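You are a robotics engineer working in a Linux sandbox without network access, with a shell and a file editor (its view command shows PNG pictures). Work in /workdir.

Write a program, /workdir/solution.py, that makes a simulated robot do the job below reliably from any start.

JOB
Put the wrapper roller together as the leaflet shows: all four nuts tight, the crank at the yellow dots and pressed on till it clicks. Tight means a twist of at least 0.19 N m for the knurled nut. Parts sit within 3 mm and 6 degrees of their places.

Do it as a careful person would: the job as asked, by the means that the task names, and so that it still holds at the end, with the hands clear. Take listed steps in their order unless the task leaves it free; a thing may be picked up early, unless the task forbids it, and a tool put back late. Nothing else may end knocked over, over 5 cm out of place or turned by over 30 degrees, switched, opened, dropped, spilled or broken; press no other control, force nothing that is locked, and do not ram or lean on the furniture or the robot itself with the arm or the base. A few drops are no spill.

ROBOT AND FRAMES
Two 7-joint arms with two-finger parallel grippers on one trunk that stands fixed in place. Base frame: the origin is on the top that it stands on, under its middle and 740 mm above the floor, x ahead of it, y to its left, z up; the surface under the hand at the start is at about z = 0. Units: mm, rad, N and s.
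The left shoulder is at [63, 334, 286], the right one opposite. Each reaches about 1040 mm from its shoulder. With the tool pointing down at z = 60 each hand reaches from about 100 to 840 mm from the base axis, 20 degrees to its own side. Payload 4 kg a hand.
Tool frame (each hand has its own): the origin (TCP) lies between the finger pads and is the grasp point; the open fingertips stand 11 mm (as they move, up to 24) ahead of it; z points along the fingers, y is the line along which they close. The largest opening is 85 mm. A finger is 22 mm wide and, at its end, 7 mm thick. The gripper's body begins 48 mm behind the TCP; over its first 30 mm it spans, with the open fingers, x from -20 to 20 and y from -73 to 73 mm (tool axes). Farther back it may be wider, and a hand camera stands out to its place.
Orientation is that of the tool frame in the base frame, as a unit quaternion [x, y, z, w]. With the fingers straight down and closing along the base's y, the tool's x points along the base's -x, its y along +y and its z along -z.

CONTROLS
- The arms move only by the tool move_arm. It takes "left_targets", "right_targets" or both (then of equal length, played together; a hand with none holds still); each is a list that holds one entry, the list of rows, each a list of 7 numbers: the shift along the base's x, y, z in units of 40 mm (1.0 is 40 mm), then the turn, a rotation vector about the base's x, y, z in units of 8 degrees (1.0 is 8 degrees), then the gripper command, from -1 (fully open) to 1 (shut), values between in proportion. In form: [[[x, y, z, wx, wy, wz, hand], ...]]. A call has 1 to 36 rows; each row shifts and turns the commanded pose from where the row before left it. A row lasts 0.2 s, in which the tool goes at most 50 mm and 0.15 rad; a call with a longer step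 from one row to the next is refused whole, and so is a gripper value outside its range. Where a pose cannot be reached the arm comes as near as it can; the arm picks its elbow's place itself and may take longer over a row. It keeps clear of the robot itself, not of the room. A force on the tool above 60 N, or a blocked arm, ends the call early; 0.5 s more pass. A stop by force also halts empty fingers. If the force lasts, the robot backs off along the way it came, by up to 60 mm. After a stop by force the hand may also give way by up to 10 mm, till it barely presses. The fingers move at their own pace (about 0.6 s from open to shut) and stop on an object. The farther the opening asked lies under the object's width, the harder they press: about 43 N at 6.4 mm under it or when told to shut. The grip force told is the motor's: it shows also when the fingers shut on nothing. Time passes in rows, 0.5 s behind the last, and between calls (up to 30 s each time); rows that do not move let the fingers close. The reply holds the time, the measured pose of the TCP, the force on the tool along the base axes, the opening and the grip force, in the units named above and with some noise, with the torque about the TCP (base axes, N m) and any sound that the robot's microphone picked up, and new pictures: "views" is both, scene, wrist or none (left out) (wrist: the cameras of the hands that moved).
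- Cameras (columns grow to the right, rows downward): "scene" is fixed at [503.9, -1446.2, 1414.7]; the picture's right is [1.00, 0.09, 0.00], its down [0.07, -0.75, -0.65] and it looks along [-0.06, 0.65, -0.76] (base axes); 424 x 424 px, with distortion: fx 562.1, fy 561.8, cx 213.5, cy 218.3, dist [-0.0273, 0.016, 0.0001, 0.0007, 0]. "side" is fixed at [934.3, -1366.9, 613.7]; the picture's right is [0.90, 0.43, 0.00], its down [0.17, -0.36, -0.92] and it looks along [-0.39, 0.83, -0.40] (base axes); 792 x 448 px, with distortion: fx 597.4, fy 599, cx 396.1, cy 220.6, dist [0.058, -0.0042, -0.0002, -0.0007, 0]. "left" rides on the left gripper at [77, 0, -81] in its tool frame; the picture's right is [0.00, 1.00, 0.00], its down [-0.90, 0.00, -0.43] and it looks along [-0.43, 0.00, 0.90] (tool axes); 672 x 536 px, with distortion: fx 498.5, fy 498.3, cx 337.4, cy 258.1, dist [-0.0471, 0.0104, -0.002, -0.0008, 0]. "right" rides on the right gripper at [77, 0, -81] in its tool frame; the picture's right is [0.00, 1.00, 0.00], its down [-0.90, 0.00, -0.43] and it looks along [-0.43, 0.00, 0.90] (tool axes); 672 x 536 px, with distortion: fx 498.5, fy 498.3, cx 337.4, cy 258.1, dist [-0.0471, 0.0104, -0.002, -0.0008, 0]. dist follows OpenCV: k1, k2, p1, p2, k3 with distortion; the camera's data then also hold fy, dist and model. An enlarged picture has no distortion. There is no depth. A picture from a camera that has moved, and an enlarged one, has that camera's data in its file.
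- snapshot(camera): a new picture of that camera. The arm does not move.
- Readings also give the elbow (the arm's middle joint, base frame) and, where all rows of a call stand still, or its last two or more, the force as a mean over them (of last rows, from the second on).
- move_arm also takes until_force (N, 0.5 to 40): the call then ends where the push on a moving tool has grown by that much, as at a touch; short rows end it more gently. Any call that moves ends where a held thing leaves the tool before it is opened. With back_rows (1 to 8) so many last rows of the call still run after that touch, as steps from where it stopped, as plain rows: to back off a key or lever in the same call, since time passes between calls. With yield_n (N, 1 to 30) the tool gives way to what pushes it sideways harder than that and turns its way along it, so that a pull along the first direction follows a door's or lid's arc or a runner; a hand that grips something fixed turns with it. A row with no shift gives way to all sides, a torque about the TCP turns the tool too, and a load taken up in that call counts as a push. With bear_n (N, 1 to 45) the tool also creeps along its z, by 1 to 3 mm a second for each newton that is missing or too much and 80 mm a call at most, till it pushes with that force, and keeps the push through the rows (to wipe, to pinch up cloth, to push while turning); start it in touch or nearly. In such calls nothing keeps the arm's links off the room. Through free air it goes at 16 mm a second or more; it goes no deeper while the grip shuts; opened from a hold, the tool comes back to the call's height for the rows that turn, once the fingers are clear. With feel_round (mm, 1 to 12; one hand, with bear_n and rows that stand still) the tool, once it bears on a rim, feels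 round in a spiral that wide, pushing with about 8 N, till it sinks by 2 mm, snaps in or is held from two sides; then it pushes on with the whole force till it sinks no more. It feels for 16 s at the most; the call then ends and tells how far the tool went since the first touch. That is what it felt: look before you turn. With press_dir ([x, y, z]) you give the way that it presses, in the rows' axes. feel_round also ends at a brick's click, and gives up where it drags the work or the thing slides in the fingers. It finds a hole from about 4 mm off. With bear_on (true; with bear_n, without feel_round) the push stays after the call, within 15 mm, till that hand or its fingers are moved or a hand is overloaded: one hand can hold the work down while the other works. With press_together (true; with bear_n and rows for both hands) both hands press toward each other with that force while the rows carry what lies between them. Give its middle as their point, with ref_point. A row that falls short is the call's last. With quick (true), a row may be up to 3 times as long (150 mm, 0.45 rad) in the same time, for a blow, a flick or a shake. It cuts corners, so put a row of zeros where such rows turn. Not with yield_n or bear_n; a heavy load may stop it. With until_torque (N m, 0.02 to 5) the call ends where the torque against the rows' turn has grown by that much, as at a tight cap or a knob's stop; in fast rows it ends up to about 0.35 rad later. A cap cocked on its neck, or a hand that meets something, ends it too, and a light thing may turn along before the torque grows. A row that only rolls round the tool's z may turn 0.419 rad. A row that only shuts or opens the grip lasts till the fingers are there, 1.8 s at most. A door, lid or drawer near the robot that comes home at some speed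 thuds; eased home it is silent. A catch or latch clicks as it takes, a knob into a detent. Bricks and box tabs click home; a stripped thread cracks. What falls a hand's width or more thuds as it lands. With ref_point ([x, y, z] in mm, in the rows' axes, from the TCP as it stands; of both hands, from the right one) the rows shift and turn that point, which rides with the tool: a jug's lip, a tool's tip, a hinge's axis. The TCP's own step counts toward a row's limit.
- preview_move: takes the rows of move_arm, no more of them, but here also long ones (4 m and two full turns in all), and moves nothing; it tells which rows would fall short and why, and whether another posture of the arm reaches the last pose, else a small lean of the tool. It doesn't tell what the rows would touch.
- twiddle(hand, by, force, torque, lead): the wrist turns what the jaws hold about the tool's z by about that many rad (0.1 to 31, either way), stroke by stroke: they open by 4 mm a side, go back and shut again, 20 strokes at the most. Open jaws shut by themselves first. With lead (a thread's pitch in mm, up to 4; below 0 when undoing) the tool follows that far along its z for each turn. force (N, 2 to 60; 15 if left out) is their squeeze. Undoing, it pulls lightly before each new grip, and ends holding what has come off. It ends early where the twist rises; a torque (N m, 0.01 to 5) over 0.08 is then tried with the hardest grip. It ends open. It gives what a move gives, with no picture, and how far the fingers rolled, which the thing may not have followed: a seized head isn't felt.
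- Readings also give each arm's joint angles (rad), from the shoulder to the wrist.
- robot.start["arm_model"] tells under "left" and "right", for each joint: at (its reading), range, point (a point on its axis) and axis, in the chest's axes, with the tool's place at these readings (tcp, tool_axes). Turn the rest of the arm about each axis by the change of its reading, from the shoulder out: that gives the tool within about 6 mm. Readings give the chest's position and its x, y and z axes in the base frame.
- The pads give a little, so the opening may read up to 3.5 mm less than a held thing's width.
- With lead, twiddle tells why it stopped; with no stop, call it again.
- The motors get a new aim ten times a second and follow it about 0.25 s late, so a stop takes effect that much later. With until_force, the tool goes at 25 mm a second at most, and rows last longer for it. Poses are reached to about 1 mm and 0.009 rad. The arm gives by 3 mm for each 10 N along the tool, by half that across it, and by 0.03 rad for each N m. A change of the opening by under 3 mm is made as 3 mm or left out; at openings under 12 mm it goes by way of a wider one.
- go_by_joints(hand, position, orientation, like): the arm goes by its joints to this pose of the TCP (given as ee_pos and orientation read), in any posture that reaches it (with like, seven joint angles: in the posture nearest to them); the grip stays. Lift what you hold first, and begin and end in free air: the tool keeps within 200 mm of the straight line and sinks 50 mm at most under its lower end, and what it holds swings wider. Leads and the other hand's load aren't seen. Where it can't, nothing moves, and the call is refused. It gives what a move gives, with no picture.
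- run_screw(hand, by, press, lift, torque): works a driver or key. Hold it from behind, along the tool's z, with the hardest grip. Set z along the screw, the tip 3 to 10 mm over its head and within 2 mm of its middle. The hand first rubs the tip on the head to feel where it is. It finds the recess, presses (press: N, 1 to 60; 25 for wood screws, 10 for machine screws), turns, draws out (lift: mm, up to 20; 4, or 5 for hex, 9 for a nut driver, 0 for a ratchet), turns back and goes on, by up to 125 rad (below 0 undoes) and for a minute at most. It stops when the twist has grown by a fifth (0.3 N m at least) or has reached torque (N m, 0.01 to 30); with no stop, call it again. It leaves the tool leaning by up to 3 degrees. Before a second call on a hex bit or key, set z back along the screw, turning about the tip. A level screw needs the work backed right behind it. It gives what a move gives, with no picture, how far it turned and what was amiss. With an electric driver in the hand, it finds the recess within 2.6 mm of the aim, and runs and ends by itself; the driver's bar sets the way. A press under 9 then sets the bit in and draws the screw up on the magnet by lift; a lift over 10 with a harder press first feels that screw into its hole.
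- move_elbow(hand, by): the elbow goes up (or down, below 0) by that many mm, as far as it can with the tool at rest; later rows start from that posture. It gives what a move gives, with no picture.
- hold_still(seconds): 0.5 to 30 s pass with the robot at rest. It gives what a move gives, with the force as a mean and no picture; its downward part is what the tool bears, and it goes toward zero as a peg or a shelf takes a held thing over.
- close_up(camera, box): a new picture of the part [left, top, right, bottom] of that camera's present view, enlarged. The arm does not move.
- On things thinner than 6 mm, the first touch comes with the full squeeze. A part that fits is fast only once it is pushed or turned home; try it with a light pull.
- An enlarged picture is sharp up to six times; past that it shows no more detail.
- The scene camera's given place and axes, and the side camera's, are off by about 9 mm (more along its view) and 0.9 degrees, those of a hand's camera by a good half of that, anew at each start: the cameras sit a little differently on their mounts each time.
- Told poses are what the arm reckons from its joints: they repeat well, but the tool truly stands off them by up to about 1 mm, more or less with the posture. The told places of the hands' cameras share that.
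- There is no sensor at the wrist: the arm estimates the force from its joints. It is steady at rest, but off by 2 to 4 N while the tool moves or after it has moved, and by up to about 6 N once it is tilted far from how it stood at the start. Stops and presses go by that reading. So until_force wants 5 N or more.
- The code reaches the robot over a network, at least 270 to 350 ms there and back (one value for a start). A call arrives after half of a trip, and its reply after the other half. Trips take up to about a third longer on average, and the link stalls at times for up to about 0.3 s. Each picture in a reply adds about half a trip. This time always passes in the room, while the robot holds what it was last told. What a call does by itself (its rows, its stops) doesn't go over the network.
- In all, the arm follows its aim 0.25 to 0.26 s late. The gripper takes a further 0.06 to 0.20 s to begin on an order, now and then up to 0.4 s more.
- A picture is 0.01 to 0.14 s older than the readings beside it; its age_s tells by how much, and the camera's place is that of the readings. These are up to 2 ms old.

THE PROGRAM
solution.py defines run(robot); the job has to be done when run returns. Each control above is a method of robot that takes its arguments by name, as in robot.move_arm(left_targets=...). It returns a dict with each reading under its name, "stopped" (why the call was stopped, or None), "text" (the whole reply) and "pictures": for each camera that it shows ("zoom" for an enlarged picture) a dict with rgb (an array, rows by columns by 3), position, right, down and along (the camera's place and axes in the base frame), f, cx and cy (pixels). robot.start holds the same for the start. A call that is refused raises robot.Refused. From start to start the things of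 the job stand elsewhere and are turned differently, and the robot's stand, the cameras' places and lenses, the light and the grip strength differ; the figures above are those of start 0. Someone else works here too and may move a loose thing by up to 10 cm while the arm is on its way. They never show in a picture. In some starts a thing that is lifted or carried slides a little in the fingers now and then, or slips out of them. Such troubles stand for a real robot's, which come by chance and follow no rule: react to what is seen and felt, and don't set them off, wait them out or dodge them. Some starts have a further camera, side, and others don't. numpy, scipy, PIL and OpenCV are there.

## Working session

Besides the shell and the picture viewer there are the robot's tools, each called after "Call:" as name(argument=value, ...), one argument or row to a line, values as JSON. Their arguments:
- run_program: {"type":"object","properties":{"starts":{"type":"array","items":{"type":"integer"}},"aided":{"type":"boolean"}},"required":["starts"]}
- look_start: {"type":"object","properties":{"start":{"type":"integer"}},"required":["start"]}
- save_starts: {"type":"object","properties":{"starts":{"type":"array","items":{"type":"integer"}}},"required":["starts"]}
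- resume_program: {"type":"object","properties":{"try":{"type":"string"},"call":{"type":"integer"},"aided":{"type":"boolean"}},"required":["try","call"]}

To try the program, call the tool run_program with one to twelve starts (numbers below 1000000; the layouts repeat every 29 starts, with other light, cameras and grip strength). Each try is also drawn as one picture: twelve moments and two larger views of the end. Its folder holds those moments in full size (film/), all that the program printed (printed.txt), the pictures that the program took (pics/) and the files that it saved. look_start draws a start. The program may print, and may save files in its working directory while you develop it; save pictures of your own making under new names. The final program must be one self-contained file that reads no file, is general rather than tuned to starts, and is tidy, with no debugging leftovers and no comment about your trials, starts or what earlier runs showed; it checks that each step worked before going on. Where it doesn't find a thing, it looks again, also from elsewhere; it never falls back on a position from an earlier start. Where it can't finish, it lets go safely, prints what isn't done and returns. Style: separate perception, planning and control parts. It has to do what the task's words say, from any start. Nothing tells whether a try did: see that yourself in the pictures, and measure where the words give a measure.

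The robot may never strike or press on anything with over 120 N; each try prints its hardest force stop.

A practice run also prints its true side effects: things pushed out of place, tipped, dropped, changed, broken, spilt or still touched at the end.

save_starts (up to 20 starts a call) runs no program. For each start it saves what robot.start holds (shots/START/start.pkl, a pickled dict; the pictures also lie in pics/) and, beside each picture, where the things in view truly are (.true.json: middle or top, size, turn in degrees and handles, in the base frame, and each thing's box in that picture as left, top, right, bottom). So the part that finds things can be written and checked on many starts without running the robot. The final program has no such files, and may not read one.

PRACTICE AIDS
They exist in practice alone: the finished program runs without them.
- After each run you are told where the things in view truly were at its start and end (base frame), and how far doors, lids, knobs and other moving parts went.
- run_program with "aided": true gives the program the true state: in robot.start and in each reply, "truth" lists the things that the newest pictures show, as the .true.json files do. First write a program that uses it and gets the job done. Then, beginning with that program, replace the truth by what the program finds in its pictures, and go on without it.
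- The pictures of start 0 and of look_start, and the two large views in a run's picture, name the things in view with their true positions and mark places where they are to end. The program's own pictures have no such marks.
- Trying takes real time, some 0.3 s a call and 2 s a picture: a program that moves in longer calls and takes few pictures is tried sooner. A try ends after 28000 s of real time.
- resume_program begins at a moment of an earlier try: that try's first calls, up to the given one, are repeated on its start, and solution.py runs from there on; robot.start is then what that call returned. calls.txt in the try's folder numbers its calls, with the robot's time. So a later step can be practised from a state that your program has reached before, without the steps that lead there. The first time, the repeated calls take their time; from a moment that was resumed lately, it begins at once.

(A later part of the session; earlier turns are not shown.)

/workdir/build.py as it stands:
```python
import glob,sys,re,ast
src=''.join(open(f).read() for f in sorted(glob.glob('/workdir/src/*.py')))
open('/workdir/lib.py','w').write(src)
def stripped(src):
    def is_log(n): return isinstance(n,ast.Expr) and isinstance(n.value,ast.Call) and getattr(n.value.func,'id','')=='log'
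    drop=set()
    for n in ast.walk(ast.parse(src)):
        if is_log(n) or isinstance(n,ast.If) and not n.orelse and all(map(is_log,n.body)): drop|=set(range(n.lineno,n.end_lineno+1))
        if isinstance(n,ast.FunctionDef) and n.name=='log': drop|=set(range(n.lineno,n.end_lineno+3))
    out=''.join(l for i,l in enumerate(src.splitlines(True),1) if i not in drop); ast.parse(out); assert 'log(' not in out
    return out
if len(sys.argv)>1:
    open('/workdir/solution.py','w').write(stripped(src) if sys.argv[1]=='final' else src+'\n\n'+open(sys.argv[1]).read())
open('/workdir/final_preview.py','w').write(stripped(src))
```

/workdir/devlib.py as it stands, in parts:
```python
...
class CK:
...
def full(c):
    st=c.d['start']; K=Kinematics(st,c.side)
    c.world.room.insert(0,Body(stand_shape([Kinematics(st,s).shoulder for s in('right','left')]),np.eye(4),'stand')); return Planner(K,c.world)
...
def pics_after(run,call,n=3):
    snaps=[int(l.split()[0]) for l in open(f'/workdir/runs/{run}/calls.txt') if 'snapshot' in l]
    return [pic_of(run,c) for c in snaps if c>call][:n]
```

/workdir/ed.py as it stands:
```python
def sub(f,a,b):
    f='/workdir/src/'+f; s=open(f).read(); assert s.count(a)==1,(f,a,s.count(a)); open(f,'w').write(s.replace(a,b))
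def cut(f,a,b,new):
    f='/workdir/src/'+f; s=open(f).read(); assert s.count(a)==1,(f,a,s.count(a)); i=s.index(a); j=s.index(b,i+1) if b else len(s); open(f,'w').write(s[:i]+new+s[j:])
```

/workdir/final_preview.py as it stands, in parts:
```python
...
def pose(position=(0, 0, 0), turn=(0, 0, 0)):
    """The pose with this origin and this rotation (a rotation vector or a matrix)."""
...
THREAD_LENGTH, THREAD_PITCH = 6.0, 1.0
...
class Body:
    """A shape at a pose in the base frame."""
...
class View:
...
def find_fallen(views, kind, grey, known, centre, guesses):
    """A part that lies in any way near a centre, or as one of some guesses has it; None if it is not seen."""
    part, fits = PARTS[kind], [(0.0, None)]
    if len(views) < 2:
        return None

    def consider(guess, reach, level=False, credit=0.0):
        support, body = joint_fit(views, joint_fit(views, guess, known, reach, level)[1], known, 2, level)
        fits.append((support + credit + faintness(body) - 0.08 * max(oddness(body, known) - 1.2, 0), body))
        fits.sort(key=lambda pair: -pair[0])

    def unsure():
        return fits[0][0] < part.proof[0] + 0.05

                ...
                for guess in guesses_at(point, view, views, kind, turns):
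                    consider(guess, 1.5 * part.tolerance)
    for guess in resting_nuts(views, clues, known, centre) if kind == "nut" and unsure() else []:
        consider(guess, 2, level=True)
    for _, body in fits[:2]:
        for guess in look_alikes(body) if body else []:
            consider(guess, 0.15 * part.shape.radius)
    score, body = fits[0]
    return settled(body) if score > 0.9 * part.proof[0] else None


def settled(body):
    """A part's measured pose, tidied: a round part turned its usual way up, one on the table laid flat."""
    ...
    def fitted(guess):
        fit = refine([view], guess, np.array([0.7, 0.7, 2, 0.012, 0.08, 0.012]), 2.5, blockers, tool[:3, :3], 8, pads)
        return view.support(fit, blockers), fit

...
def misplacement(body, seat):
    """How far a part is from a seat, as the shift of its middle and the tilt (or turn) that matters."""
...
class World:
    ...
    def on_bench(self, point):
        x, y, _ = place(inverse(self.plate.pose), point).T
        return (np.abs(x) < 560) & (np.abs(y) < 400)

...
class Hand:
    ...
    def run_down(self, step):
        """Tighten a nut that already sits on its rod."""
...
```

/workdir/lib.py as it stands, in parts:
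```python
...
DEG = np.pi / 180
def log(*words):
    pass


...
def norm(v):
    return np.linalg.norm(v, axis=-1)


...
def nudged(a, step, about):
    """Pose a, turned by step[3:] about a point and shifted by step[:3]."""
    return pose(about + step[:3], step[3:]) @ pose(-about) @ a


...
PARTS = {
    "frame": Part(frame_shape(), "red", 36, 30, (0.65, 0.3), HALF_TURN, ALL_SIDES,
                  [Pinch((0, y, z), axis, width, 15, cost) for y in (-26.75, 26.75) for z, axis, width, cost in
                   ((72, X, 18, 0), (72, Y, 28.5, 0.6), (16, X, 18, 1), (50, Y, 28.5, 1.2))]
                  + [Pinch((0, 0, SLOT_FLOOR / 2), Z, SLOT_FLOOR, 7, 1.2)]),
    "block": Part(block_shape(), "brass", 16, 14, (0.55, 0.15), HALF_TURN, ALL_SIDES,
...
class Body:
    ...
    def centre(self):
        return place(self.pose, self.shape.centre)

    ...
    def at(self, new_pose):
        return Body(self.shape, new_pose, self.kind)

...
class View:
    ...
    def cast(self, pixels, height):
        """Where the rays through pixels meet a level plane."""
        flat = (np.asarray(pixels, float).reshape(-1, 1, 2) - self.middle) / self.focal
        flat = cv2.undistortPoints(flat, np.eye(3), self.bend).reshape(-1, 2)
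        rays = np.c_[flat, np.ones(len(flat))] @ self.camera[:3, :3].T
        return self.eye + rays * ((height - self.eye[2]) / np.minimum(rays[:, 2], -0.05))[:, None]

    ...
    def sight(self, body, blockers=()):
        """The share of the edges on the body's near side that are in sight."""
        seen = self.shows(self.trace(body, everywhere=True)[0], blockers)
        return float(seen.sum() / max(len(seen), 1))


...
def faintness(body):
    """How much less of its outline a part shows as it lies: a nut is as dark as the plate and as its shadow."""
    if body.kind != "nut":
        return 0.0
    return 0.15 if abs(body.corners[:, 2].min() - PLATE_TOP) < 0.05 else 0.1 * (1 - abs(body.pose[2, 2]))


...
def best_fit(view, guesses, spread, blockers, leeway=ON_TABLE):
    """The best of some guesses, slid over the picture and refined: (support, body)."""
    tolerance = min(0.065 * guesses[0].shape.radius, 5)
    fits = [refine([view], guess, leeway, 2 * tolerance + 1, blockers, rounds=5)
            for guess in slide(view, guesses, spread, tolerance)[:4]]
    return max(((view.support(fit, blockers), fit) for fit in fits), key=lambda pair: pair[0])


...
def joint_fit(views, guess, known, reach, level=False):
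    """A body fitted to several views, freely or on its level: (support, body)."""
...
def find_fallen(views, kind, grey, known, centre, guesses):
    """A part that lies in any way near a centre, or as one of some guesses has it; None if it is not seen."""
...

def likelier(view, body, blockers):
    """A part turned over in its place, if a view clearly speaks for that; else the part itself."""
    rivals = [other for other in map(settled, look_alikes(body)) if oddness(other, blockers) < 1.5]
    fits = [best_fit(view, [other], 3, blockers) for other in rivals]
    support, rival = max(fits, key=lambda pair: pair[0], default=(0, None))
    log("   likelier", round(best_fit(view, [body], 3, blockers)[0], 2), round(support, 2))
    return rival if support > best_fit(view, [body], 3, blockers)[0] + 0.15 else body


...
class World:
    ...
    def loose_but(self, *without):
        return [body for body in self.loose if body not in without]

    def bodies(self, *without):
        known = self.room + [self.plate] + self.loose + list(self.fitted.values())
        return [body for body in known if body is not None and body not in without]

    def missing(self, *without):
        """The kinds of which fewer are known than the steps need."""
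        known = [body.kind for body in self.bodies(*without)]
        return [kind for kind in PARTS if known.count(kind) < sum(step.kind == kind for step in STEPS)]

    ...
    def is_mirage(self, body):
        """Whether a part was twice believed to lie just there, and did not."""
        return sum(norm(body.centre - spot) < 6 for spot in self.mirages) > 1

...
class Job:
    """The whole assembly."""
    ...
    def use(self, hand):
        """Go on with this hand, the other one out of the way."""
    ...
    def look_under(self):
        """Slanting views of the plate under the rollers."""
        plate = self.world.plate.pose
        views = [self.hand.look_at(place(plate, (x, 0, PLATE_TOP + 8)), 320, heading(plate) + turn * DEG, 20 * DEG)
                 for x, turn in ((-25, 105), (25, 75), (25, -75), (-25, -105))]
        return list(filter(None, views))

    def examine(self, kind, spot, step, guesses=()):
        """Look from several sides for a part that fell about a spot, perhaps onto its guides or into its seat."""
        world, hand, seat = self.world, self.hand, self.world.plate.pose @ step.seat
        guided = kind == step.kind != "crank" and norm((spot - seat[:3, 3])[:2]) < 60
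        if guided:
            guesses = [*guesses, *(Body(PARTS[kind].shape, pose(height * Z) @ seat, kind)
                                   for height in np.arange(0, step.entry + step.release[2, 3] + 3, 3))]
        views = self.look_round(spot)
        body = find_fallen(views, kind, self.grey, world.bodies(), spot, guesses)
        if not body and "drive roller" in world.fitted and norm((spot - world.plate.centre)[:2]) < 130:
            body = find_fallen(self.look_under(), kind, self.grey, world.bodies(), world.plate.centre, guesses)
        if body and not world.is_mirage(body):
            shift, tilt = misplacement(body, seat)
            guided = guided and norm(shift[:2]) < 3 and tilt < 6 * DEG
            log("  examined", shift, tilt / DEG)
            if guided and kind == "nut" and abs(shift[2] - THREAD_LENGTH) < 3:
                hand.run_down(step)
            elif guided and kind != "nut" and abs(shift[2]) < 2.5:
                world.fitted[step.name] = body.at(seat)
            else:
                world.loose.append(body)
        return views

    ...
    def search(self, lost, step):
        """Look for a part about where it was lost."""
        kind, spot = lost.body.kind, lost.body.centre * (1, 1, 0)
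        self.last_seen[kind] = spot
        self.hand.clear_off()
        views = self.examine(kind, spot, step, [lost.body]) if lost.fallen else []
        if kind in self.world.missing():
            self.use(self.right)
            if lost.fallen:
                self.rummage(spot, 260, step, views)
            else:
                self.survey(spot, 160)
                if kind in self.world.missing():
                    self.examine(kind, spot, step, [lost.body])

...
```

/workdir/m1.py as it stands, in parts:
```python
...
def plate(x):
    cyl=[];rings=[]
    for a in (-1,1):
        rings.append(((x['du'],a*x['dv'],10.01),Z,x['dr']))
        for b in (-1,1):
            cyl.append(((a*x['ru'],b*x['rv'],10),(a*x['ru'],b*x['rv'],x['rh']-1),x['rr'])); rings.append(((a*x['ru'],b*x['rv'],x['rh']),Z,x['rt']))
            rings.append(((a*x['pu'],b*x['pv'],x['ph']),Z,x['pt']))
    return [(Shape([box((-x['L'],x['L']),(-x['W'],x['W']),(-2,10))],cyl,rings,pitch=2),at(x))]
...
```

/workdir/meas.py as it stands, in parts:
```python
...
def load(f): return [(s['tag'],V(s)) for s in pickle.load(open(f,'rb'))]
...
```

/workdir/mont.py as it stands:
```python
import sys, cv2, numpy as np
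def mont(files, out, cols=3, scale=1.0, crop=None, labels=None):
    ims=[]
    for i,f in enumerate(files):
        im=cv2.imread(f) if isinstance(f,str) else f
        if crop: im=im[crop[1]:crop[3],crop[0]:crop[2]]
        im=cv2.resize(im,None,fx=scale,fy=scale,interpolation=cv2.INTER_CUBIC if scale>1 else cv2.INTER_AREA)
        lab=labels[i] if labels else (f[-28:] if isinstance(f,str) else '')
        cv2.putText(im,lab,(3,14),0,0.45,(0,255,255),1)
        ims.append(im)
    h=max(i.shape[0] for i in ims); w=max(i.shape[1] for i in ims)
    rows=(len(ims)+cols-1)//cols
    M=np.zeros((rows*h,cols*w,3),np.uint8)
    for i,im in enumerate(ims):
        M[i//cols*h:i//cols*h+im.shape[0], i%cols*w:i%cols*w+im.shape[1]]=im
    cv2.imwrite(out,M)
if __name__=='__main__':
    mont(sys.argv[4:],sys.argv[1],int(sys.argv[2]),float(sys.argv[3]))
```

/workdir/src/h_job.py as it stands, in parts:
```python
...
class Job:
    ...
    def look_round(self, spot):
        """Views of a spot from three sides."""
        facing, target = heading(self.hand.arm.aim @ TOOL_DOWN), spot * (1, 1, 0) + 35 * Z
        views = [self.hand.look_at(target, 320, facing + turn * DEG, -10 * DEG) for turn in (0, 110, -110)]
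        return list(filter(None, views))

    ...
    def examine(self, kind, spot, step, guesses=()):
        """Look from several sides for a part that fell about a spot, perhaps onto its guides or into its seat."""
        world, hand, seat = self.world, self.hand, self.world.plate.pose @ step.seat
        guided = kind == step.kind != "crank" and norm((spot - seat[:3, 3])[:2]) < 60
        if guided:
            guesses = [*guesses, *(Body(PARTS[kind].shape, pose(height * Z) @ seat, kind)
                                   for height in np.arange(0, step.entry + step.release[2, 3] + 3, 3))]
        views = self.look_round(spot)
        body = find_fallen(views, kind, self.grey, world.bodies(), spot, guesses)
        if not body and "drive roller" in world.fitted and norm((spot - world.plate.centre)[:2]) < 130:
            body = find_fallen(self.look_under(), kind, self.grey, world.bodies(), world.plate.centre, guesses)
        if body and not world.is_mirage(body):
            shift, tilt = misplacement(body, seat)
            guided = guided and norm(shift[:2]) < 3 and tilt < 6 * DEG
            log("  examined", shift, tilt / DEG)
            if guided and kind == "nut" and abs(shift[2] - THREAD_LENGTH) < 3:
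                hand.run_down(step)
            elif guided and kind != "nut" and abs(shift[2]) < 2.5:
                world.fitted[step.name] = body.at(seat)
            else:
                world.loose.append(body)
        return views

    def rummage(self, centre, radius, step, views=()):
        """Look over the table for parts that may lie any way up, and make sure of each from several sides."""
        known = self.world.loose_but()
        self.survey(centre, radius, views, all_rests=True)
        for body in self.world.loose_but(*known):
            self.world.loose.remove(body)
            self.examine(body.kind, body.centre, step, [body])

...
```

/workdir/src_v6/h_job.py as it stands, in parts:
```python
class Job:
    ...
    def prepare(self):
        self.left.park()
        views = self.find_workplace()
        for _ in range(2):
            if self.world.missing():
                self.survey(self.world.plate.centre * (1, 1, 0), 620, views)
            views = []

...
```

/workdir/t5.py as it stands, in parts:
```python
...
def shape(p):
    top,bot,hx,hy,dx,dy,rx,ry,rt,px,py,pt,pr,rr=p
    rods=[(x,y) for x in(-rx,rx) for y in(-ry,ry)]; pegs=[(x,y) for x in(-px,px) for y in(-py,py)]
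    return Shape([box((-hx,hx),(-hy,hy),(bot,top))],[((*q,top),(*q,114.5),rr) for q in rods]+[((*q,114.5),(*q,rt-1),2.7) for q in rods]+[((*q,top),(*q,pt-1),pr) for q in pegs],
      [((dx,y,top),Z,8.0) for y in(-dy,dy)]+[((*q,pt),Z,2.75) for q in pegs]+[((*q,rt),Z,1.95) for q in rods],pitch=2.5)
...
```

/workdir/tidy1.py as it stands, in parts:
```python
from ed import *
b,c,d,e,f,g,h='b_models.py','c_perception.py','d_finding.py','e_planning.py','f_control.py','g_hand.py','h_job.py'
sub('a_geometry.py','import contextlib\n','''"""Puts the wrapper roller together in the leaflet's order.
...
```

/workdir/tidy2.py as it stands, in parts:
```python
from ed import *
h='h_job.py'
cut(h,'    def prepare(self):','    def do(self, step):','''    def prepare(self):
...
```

```bash
cd /workdir && cat > ed3.py <<'E'
from ed import *
d,h='d_finding.py','h_job.py'
sub(d,'''def likelier(view, body, blockers):''','''def knocked(views, body, blockers):
    """A loose part as some views show it, pushed a little or not; None if they should show it there and do not."""
    view, proof = max(views, key=lambda view: view.sight(body, blockers)), PARTS[body.kind].proof[0] - faintness(body)
    support = joint_fit(views, body, blockers, 1.5, level=True)[0]
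    if view.sight(body, blockers) < 0.7 or support > proof:
        return body
    guesses = [body.at(nudged(body.pose, np.r_[np.zeros(5), a * DEG], body.centre)) for a in range(-40, 41, 5)]
    rival_support, rival = joint_fit(views, best_fit(view, guesses, 40, blockers)[1], blockers, 2, level=True)
    log("  knocked", body.kind, round(support, 2), round(rival_support, 2), rival.centre - body.centre)
    if rival_support > max(support + 0.12, 0.8 * proof) and not any(map(rival.overlaps, blockers)):
        return rival
    return body if support > 0.7 * proof else None


def likelier(view, body, blockers):''')
sub(h,'''    def examine(self, kind, spot, step, guesses=()):''','''    def recheck(self, views, spot):
        """Measure anew the loose parts that something falling about a spot may have hit; gives those not seen."""
        world, doubtful = self.world, []
        for index, body in enumerate(world.loose):
            if views and norm((body.centre - spot)[:2]) < 130 + body.shape.radius:
                seen = knocked(views, body, world.bodies(body))
                world.loose[index] = seen or body
                doubtful += [] if seen else [body]
        return doubtful

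    def examine(self, kind, spot, step, guesses=()):''')
sub(h,'''        body = find_fallen(views, kind, self.grey, world.bodies(), spot, guesses)
        if not body and "drive roller" in world.fitted and norm((spot - world.plate.centre)[:2]) < 130:
            body = find_fallen(self.look_under(), kind, self.grey, world.bodies(), world.plate.centre, guesses)
        if body and not world.is_mirage(body):
''','''        doubtful = self.recheck(views, spot)
        body = find_fallen(views, kind, self.grey, world.bodies(*doubtful), spot, guesses)
        if not body and "drive roller" in world.fitted and norm((spot - world.plate.centre)[:2]) < 130:
            body = find_fallen(self.look_under(), kind, self.grey, world.bodies(), world.plate.centre, guesses)
        if body and not world.is_mirage(body):
            world.loose[:] = world.loose_but(*filter(body.overlaps, doubtful))
''')
sub(h,'''        if kind in self.world.missing():
            self.use(self.right)
            if lost.fallen:''','''        if self.world.missing():
            self.use(self.right)
            if lost.fallen:''')
E
python3 ed3.py && python3 build.py && cat > t37.py <<'E'
from devlib import *
import lib,sys,time
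lib.log=lambda *w: print('   ',*[round(float(x),2) if isinstance(x,float) else x for x in w])
def go(R,e,kind,P):
    c=CK(f'{R}/ck_e{e}.pkl'); full(c); vs=[c.view(f) for f in P]; t0=time.time()
    spot=np.mean([v.cast(v.middle,35)[0] for v in vs],0)*(1,1,0)
    job=type('J',(),{'world':c.world})()
    d=Job.recheck(job,vs,spot); print(R,e,kind,'doubtful',[(b.kind,b.centre) for b in d],round(time.time()-t0,1),flush=True)
    return c,vs,spot,d
if sys.argv[1]=='one':
    c,vs,spot,d=go('048_start55',131,'frame',pics_after('048_start55',131))
    print(find_fallen(vs,'frame',c.grey,c.world.bodies(*d),spot,[]) is not None)
else:
    cases=pickle.load(open('fallen_cases.pkl','rb')); print(len(cases))
    for R,e,kind,old,P in cases: go(R,e,kind,P)
E
export OMP_NUM_THREADS=1 OPENBLAS_NUM_THREADS=1; timeout 200 python3 t37.py one; timeout 500 python3 t37.py all | grep -v "doubtful \[\]" | head -70
```

```text
      knocked ramp 0.14 0.7 [13.12  1.92  0.  ]
048_start55 131 frame doubtful [] 0.6
      fallen frame 0.83 [ 509.33 -455.44   27.58] [ 0.9  -0.    0.43]
True
113
      knocked block 0.41 0.7 [-2.38 -5.78  0.  ]
      knocked nut 0.59 0.59 [-0.06 -0.21  0.  ]
      knocked ramp 0.46 0.92 [ 4.33 -0.62  0.  ]
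      knocked block 0.34 0.73 [-4.96 -0.14  0.  ]
      knocked nut 0.02 0.72 [-36.54  -2.86   0.  ]
      knocked ramp 0.43 0.9 [0.83 1.5  0.  ]
      knocked block 0.04 0.16 [-20.27  34.56  -0.  ]
032_start2008 422 nut doubtful [('block', array([ 413.05, -443.3 ,   16.5 ]))] 0.7
      knocked block 0.04 0.16 [-9.33 26.36  0.  ]
032_start2008 585 bar doubtful [('block', array([ 413.05, -443.3 ,   16.5 ]))] 0.6
      knocked nut 0.3 0.78 [ 2.09 -4.36  0.  ]
      knocked nut 0.63 0.63 [ 0.23 -0.11  0.  ]
      knocked nut 0.33 0.79 [-1.44  3.85  0.  ]
      knocked nut 0.31 0.8 [-1.44  3.77 -0.  ]
      knocked nut 0.35 0.76 [-1.63  3.59 -0.  ]
      knocked nut 0.36 0.82 [-1.41  3.72  0.  ]
```

```bash
cd /workdir && python3 build.py x_dev.py && echo '{"resume":"048_start55/ck_e131.pkl","steps":2}' > cfg.json
```

```text
(no output)
```

Call:
resume_program(
  try="048_start55",
  call=131,
)

```text
start 55: the program ran to its end; ended at 701 s after 210 calls; force stops 0; side effects: none; picture: runs/049_start55/film.png
truly, at the start (base frame, mm): side frame middle [233.0, -224.0, 44.0], turned -64.0 degrees; bridge bar middle [150.0, -396.0, 6.0], turned -166.0 degrees; bearing block middle [342.0, -116.0, 17.0], turned 133.0 degrees; bearing block middle [195.0, -325.0, 17.0], turned -52.0 degrees; dough ramp middle [189.0, -9.0, 29.0], turned -40.0 degrees; side frame middle [464.0, -479.0, 44.0], turned -32.0 degrees; bridge bar middle [691.0, -336.0, 6.0], turned 47.0 degrees; bearing block middle [319.0, -544.0, 17.0], turned -167.0 degrees; bearing block middle [457.0, -565.0, 17.0], turned -101.0 degrees; dough ramp middle [571.0, -450.0, 29.0], turned -51.0 degrees; drive roller middle [480.0, -238.0, 29.0], turned 47.0 degrees;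 pressure roller middle [520.0, -180.0, 29.0], turned 47.0 degrees; knurled nut middle [126.0, -232.0, 7.0], turned 110.0 degrees; knurled nut middle [84.0, -79.0, 7.0], turned -163.0 degrees; knurled nut middle [454.0, -647.0, 7.0], turned 133.0 degrees; knurled nut middle [557.0, -607.0, 7.0], turned -133.0 degrees
truly, at the end (base frame, mm): side frame middle [297.0, -255.0, 58.0], turned -45.0 degrees; bridge bar middle [150.0, -396.0, 6.0], turned -166.0 degrees; bearing block middle [342.0, -116.0, 17.0], turned 133.0 degrees; bearing block middle [195.0, -325.0, 17.0], turned -52.0 degrees; dough ramp middle [189.0, -9.0, 29.0], turned -40.0 degrees; side frame middle [417.0, -375.0, 58.0], turned -45.0 degrees; bridge bar middle [691.0, -336.0, 6.0], turned 47.0 degrees; bearing block middle [319.0, -544.0, 17.0], turned -167.0 degrees; bearing block middle [457.0, -565.0, 17.0], turned -101.0 degrees; dough ramp middle [584.0, -448.0, 29.0], turned -53.0 degrees; drive roller middle [480.0, -238.0, 29.0], turned 47.0 degrees; pressure roller middle [520.0, -180.0, 29.0], turned 47.0 degrees; knurled nut middle [126.0, -232.0, 7.0], turned 110.0 degrees; knurled nut middle [84.0, -79.0, 7.0], turned -163.0 degrees; knurled nut middle [454.0, -647.0, 7.0], turned 133.0 degrees; knurled nut middle [557.0, -607.0, 7.0], turned -133.0 degrees
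```

```bash
cd /workdir && cut -c1-170 runs/049_start55/log.txt | grep -v "^survey\|elbow\|pads\|  cal\|   plate\|line up" | head -70
```

```text
STEP dotted frame call 131
  fallen frame 0.29 [ 509.57 -455.67   27.4 ] [ 0.9  -0.    0.43]
  fallen frame 0.53 [ 509.31 -455.63   27.83] [-0.9  -0.    0.44]
  fallen frame 0.0 None None
  fallen frame 0.0 None None
  knocked ramp 0.11 0.71 [13.14  1.99  0.  ]
  fallen frame 0.79 [ 509.39 -455.51   27.25] [ 0.9  -0.    0.43]
  examined [ 93.18 -81.34 -31.03] 95.09
  RELAY frame right [ 458.73 -480.19   44.25]
   likelier 0.82 0.82
  pick frame [ 509.6  -455.95   27.25] off [ 0.21 -0.44 -0.  ] 0.15 support 0.82 lean 32
  gap 28.3 28.3 [-0.5 -0.3  0.8]
  load [-0.64 -0.02  0.31 -0.06 -0.07  0.16] 0.84 28.3
   stopped stopped in row 7 (right hand): the force on the tool changed by as much as was asked; the commanded pose now lies on the row's line, as far along as the tool g
  put down frame [ 458.73 -480.19   44.25] [0. 0. 1.] True False [-0.2  -0.55  0.34] [ 1.2 -0.8 -2.6]
LOST the frame was left to find its rest
== CHECKPOINT e294 call 294 t 614.5 real 350
  fallen frame 0.9 [ 457.79 -480.11   43.83] [0. 0. 1.]
  examined [  41.59 -105.95  -14.02] 44.85
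  pick frame [ 457.72 -480.38   44.25] off [-0.07 -0.27 -0.  ] 0.05 support 0.9 lean 0
  gap 17.9 24.7 [1.  0.3 1.6]
  load [ 4.35  0.32  2.38 -0.2   4.06 -0.11] 0.99 17.9
  load [-0.02 -0.02  0.18 -0.01  0.13  0.06] 0.98 17.9
   stopped stopped in row 5 (right hand): the force on the tool changed by as much as was asked; the commanded pose now lies on the row's line, as far along as the tool g
  pushed [0.28 0.33 0.21] [-0.12 -0.01 -0.26] [ 0.9  0.9 -2.2] [-0.19  0.12  0.1 ]
  confirm 0.86 [ 0.42  1.1  -0.63] 0.19
== CHECKPOINT 2 call 337 t 692.3 real 394
```

```bash
cd /workdir && export OMP_NUM_THREADS=1 OPENBLAS_NUM_THREADS=1; cat > t38.py <<'E'
from devlib import *
import lib
lib.log=lambda *w: print('   ',*[round(float(x),2) if isinstance(x,float) else x for x in w])
c=CK('048_start55/ck_e131.pkl'); full(c); c.dir='/workdir/runs/049_start55'
P=sorted(glob.glob('runs/049_start55/pics/*_right.png'))
print(P[:8])
for f in P[:8]:
    v=c.view(f); b=[b for b in c.world.loose if b.kind=='ramp' and b.centre[0]>500][0]
    print(f[-14:],v.cast(v.middle,35)[0],round(v.sight(b,c.world.bodies(b)),2),round(v.support(b,c.world.bodies(b)),2))
print(c.d['hands']['right']['reading']['right_ee_pos'])
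E
timeout 100 python3 t38.py; sed -n '128,133p' runs/048_start55/trace.txt | cut -c1-200
```

```text
['runs/049_start55/pics/165_right.png', 'runs/049_start55/pics/170_right.png', 'runs/049_start55/pics/174_right.png', 'runs/049_start55/pics/178_right.png', 'runs/049_start55/pics/183_right.png', 'runs/049_start55/pics/187_right.png', 'runs/049_start55/pics/192_right.png', 'runs/049_start55/pics/196_right.png']
/165_right.png [ 294.17 -504.23   35.  ] 0.5 0.21
/170_right.png [280.48 -86.12  35.  ] 0.0 0.0
/174_right.png [ 654.77 -396.78   35.  ] 1.0 0.08
/178_right.png [ 549.91 -716.27   35.  ] 0.59 0.05
/183_right.png [ -33.   -201.13   35.  ] 0.0 0.0
/187_right.png [  60.35 -398.51   35.  ] 0.0 0.0
/192_right.png [313.14 150.36  35.  ] 0.0 0.0
/196_right.png [ -67.38 -257.36   35.  ] 0.0 0.0
[403.9, -397.6, 226.2]
216 move_arm 461.6 [617.3, -256.5, 324.2] [0.442, 0.368, 0.539, 1.463, -0.384, 1.025, 0.532] 85.1 0.0 [0.1, 3.1, -2.0] None
217 hold_still 462.9 [617.2, -256.2, 324.1] [0.443, 0.368, 0.539, 1.463, -0.382, 1.023, 0.532] 85.1 0.0 [0.0, 3.2, -2.0] None
220 move_arm 466.7 [447.1, -211.4, 320.0] [0.726, 0.106, 0.497, 1.731, -0.08, 1.14, 0.143] 85.1 0.0 [2.3, 1.9, 0.5] None
221 hold_still 468.0 [447.6, -211.5, 319.8] [0.724, 0.11, 0.499, 1.728, -0.082, 1.141, 0.145] 85.1 0.1 [2.2, 1.8, 0.4] None
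224 move_arm 473.3 [78.0, -103.0, 227.2] [1.063, 0.072, 0.094, 2.187, -0.405, 1.182, -0.757] 85.1 0.1 [0.5, -1.1, 0.2] None
225 hold_still 474.7 [78.0, -103.0, 227.2] [1.063, 0.072, 0.094, 2.189, -0.405, 1.182, -0.757] 85.1 0.0 [0.5, -1.1, 0.3] None
```

```bash
cd /workdir && cat > ed4.py <<'E'
from ed import *
d,h='d_finding.py','h_job.py'
sub(d,'''    """A part that lies in any way near a centre, or as one of some guesses has it; None if it is not seen."""
    part, fits = PARTS[kind], [(0.0, None)]
    if len(views) < 2:
        return None
''','''    """A part that lies in any way near a centre, or as one of some guesses has it.

    Gives (its share of the evidence that it takes to be sure, its likeliest pose or None).
    """
    part, fits = PARTS[kind], [(0.0, None)]
    if len(views) < 2:
        return fits[0]
''')
sub(d,'''    return settled(body) if score > 0.9 * part.proof[0] else None
''','''    return score / (0.9 * part.proof[0]), body and settled(body)
''')
cut(h,'    def recheck(self, views, spot):','    def rummage(','''    def make_out(self, views, kind, spot, guesses):
        """Seek a fallen part about a spot, after measuring anew the parts that it may have hit: (sureness, body)."""
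        world, doubtful = self.world, []
        for index, other in enumerate(world.loose):
            if views and norm((other.centre - spot)[:2]) < 130 + other.shape.radius:
                seen = knocked(views, other, world.bodies(other))
                world.loose[index] = seen or other
                doubtful += [] if seen else [other]
        sureness, body = find_fallen(views, kind, self.grey, world.bodies(*doubtful), spot, guesses)
        if sureness > 1:
            world.loose[:] = world.loose_but(*filter(body.overlaps, doubtful))
        return sureness, body

    def examine(self, kind, spot, step, guesses=()):
        """Look from several sides for a part that fell about a spot, perhaps onto its guides or into its seat."""
        world, hand, seat = self.world, self.hand, self.world.plate.pose @ step.seat
        guided = kind == step.kind != "crank" and norm((spot - seat[:3, 3])[:2]) < 60
        if guided:
            guesses = [*guesses, *(Body(PARTS[kind].shape, pose(height * Z) @ seat, kind)
                                   for height in np.arange(0, step.entry + step.release[2, 3] + 3, 3))]
        views = self.look_round(spot)
        sureness, body = self.make_out(views, kind, spot, guesses)
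        if 0.45 < sureness <= 1 and norm((body.centre - spot)[:2]) > 60 and world.on_bench(body.centre):
            sureness, body = self.make_out(self.look_round(body.centre), kind, body.centre, [body])
        if sureness <= 1 and "drive roller" in world.fitted and norm((spot - world.plate.centre)[:2]) < 130:
            sureness, body = self.make_out(self.look_under(), kind, world.plate.centre, guesses)
        if sureness > 1 and not world.is_mirage(body):
            shift, tilt = misplacement(body, seat)
            guided = kind == step.kind != "crank" and norm(shift[:2]) < 3 and tilt < 6 * DEG
            log("  examined", shift, tilt / DEG)
            if guided and kind == "nut" and abs(shift[2] - THREAD_LENGTH) < 3:
                hand.run_down(step)
            elif guided and kind != "nut" and abs(shift[2]) < 2.5:
                world.fitted[step.name] = body.at(seat)
            else:
                world.loose.append(body)
        return views

''')
sub(h,'''        guided = kind == step.kind != "crank" and norm((spot - seat[:3, 3])[:2]) < 60
        if guided:
''','''        guided = kind == step.kind != "crank"
        if guided and norm((spot - seat[:3, 3])[:2]) < 60:
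''')
sub(h,'''            guided = kind == step.kind != "crank" and norm(shift[:2]) < 3 and tilt < 6 * DEG
''','''            guided &= norm(shift[:2]) < 3 and tilt < 6 * DEG
''')
E
python3 ed4.py && python3 build.py x_dev.py && awk 'length>120{print FILENAME":"FNR": "$0}' final_preview.py; python3 unused.py; echo '{"chaos":4,"rate":0.015}' > cfg.json; grep -n "find_fallen" src/*.py
```

```text
unused def run
src/d_finding.py:223:def find_fallen(views, kind, grey, known, centre, guesses):
src/h_job.py:112:        sureness, body = find_fallen(views, kind, self.grey, world.bodies(*doubtful), spot, guesses)
```

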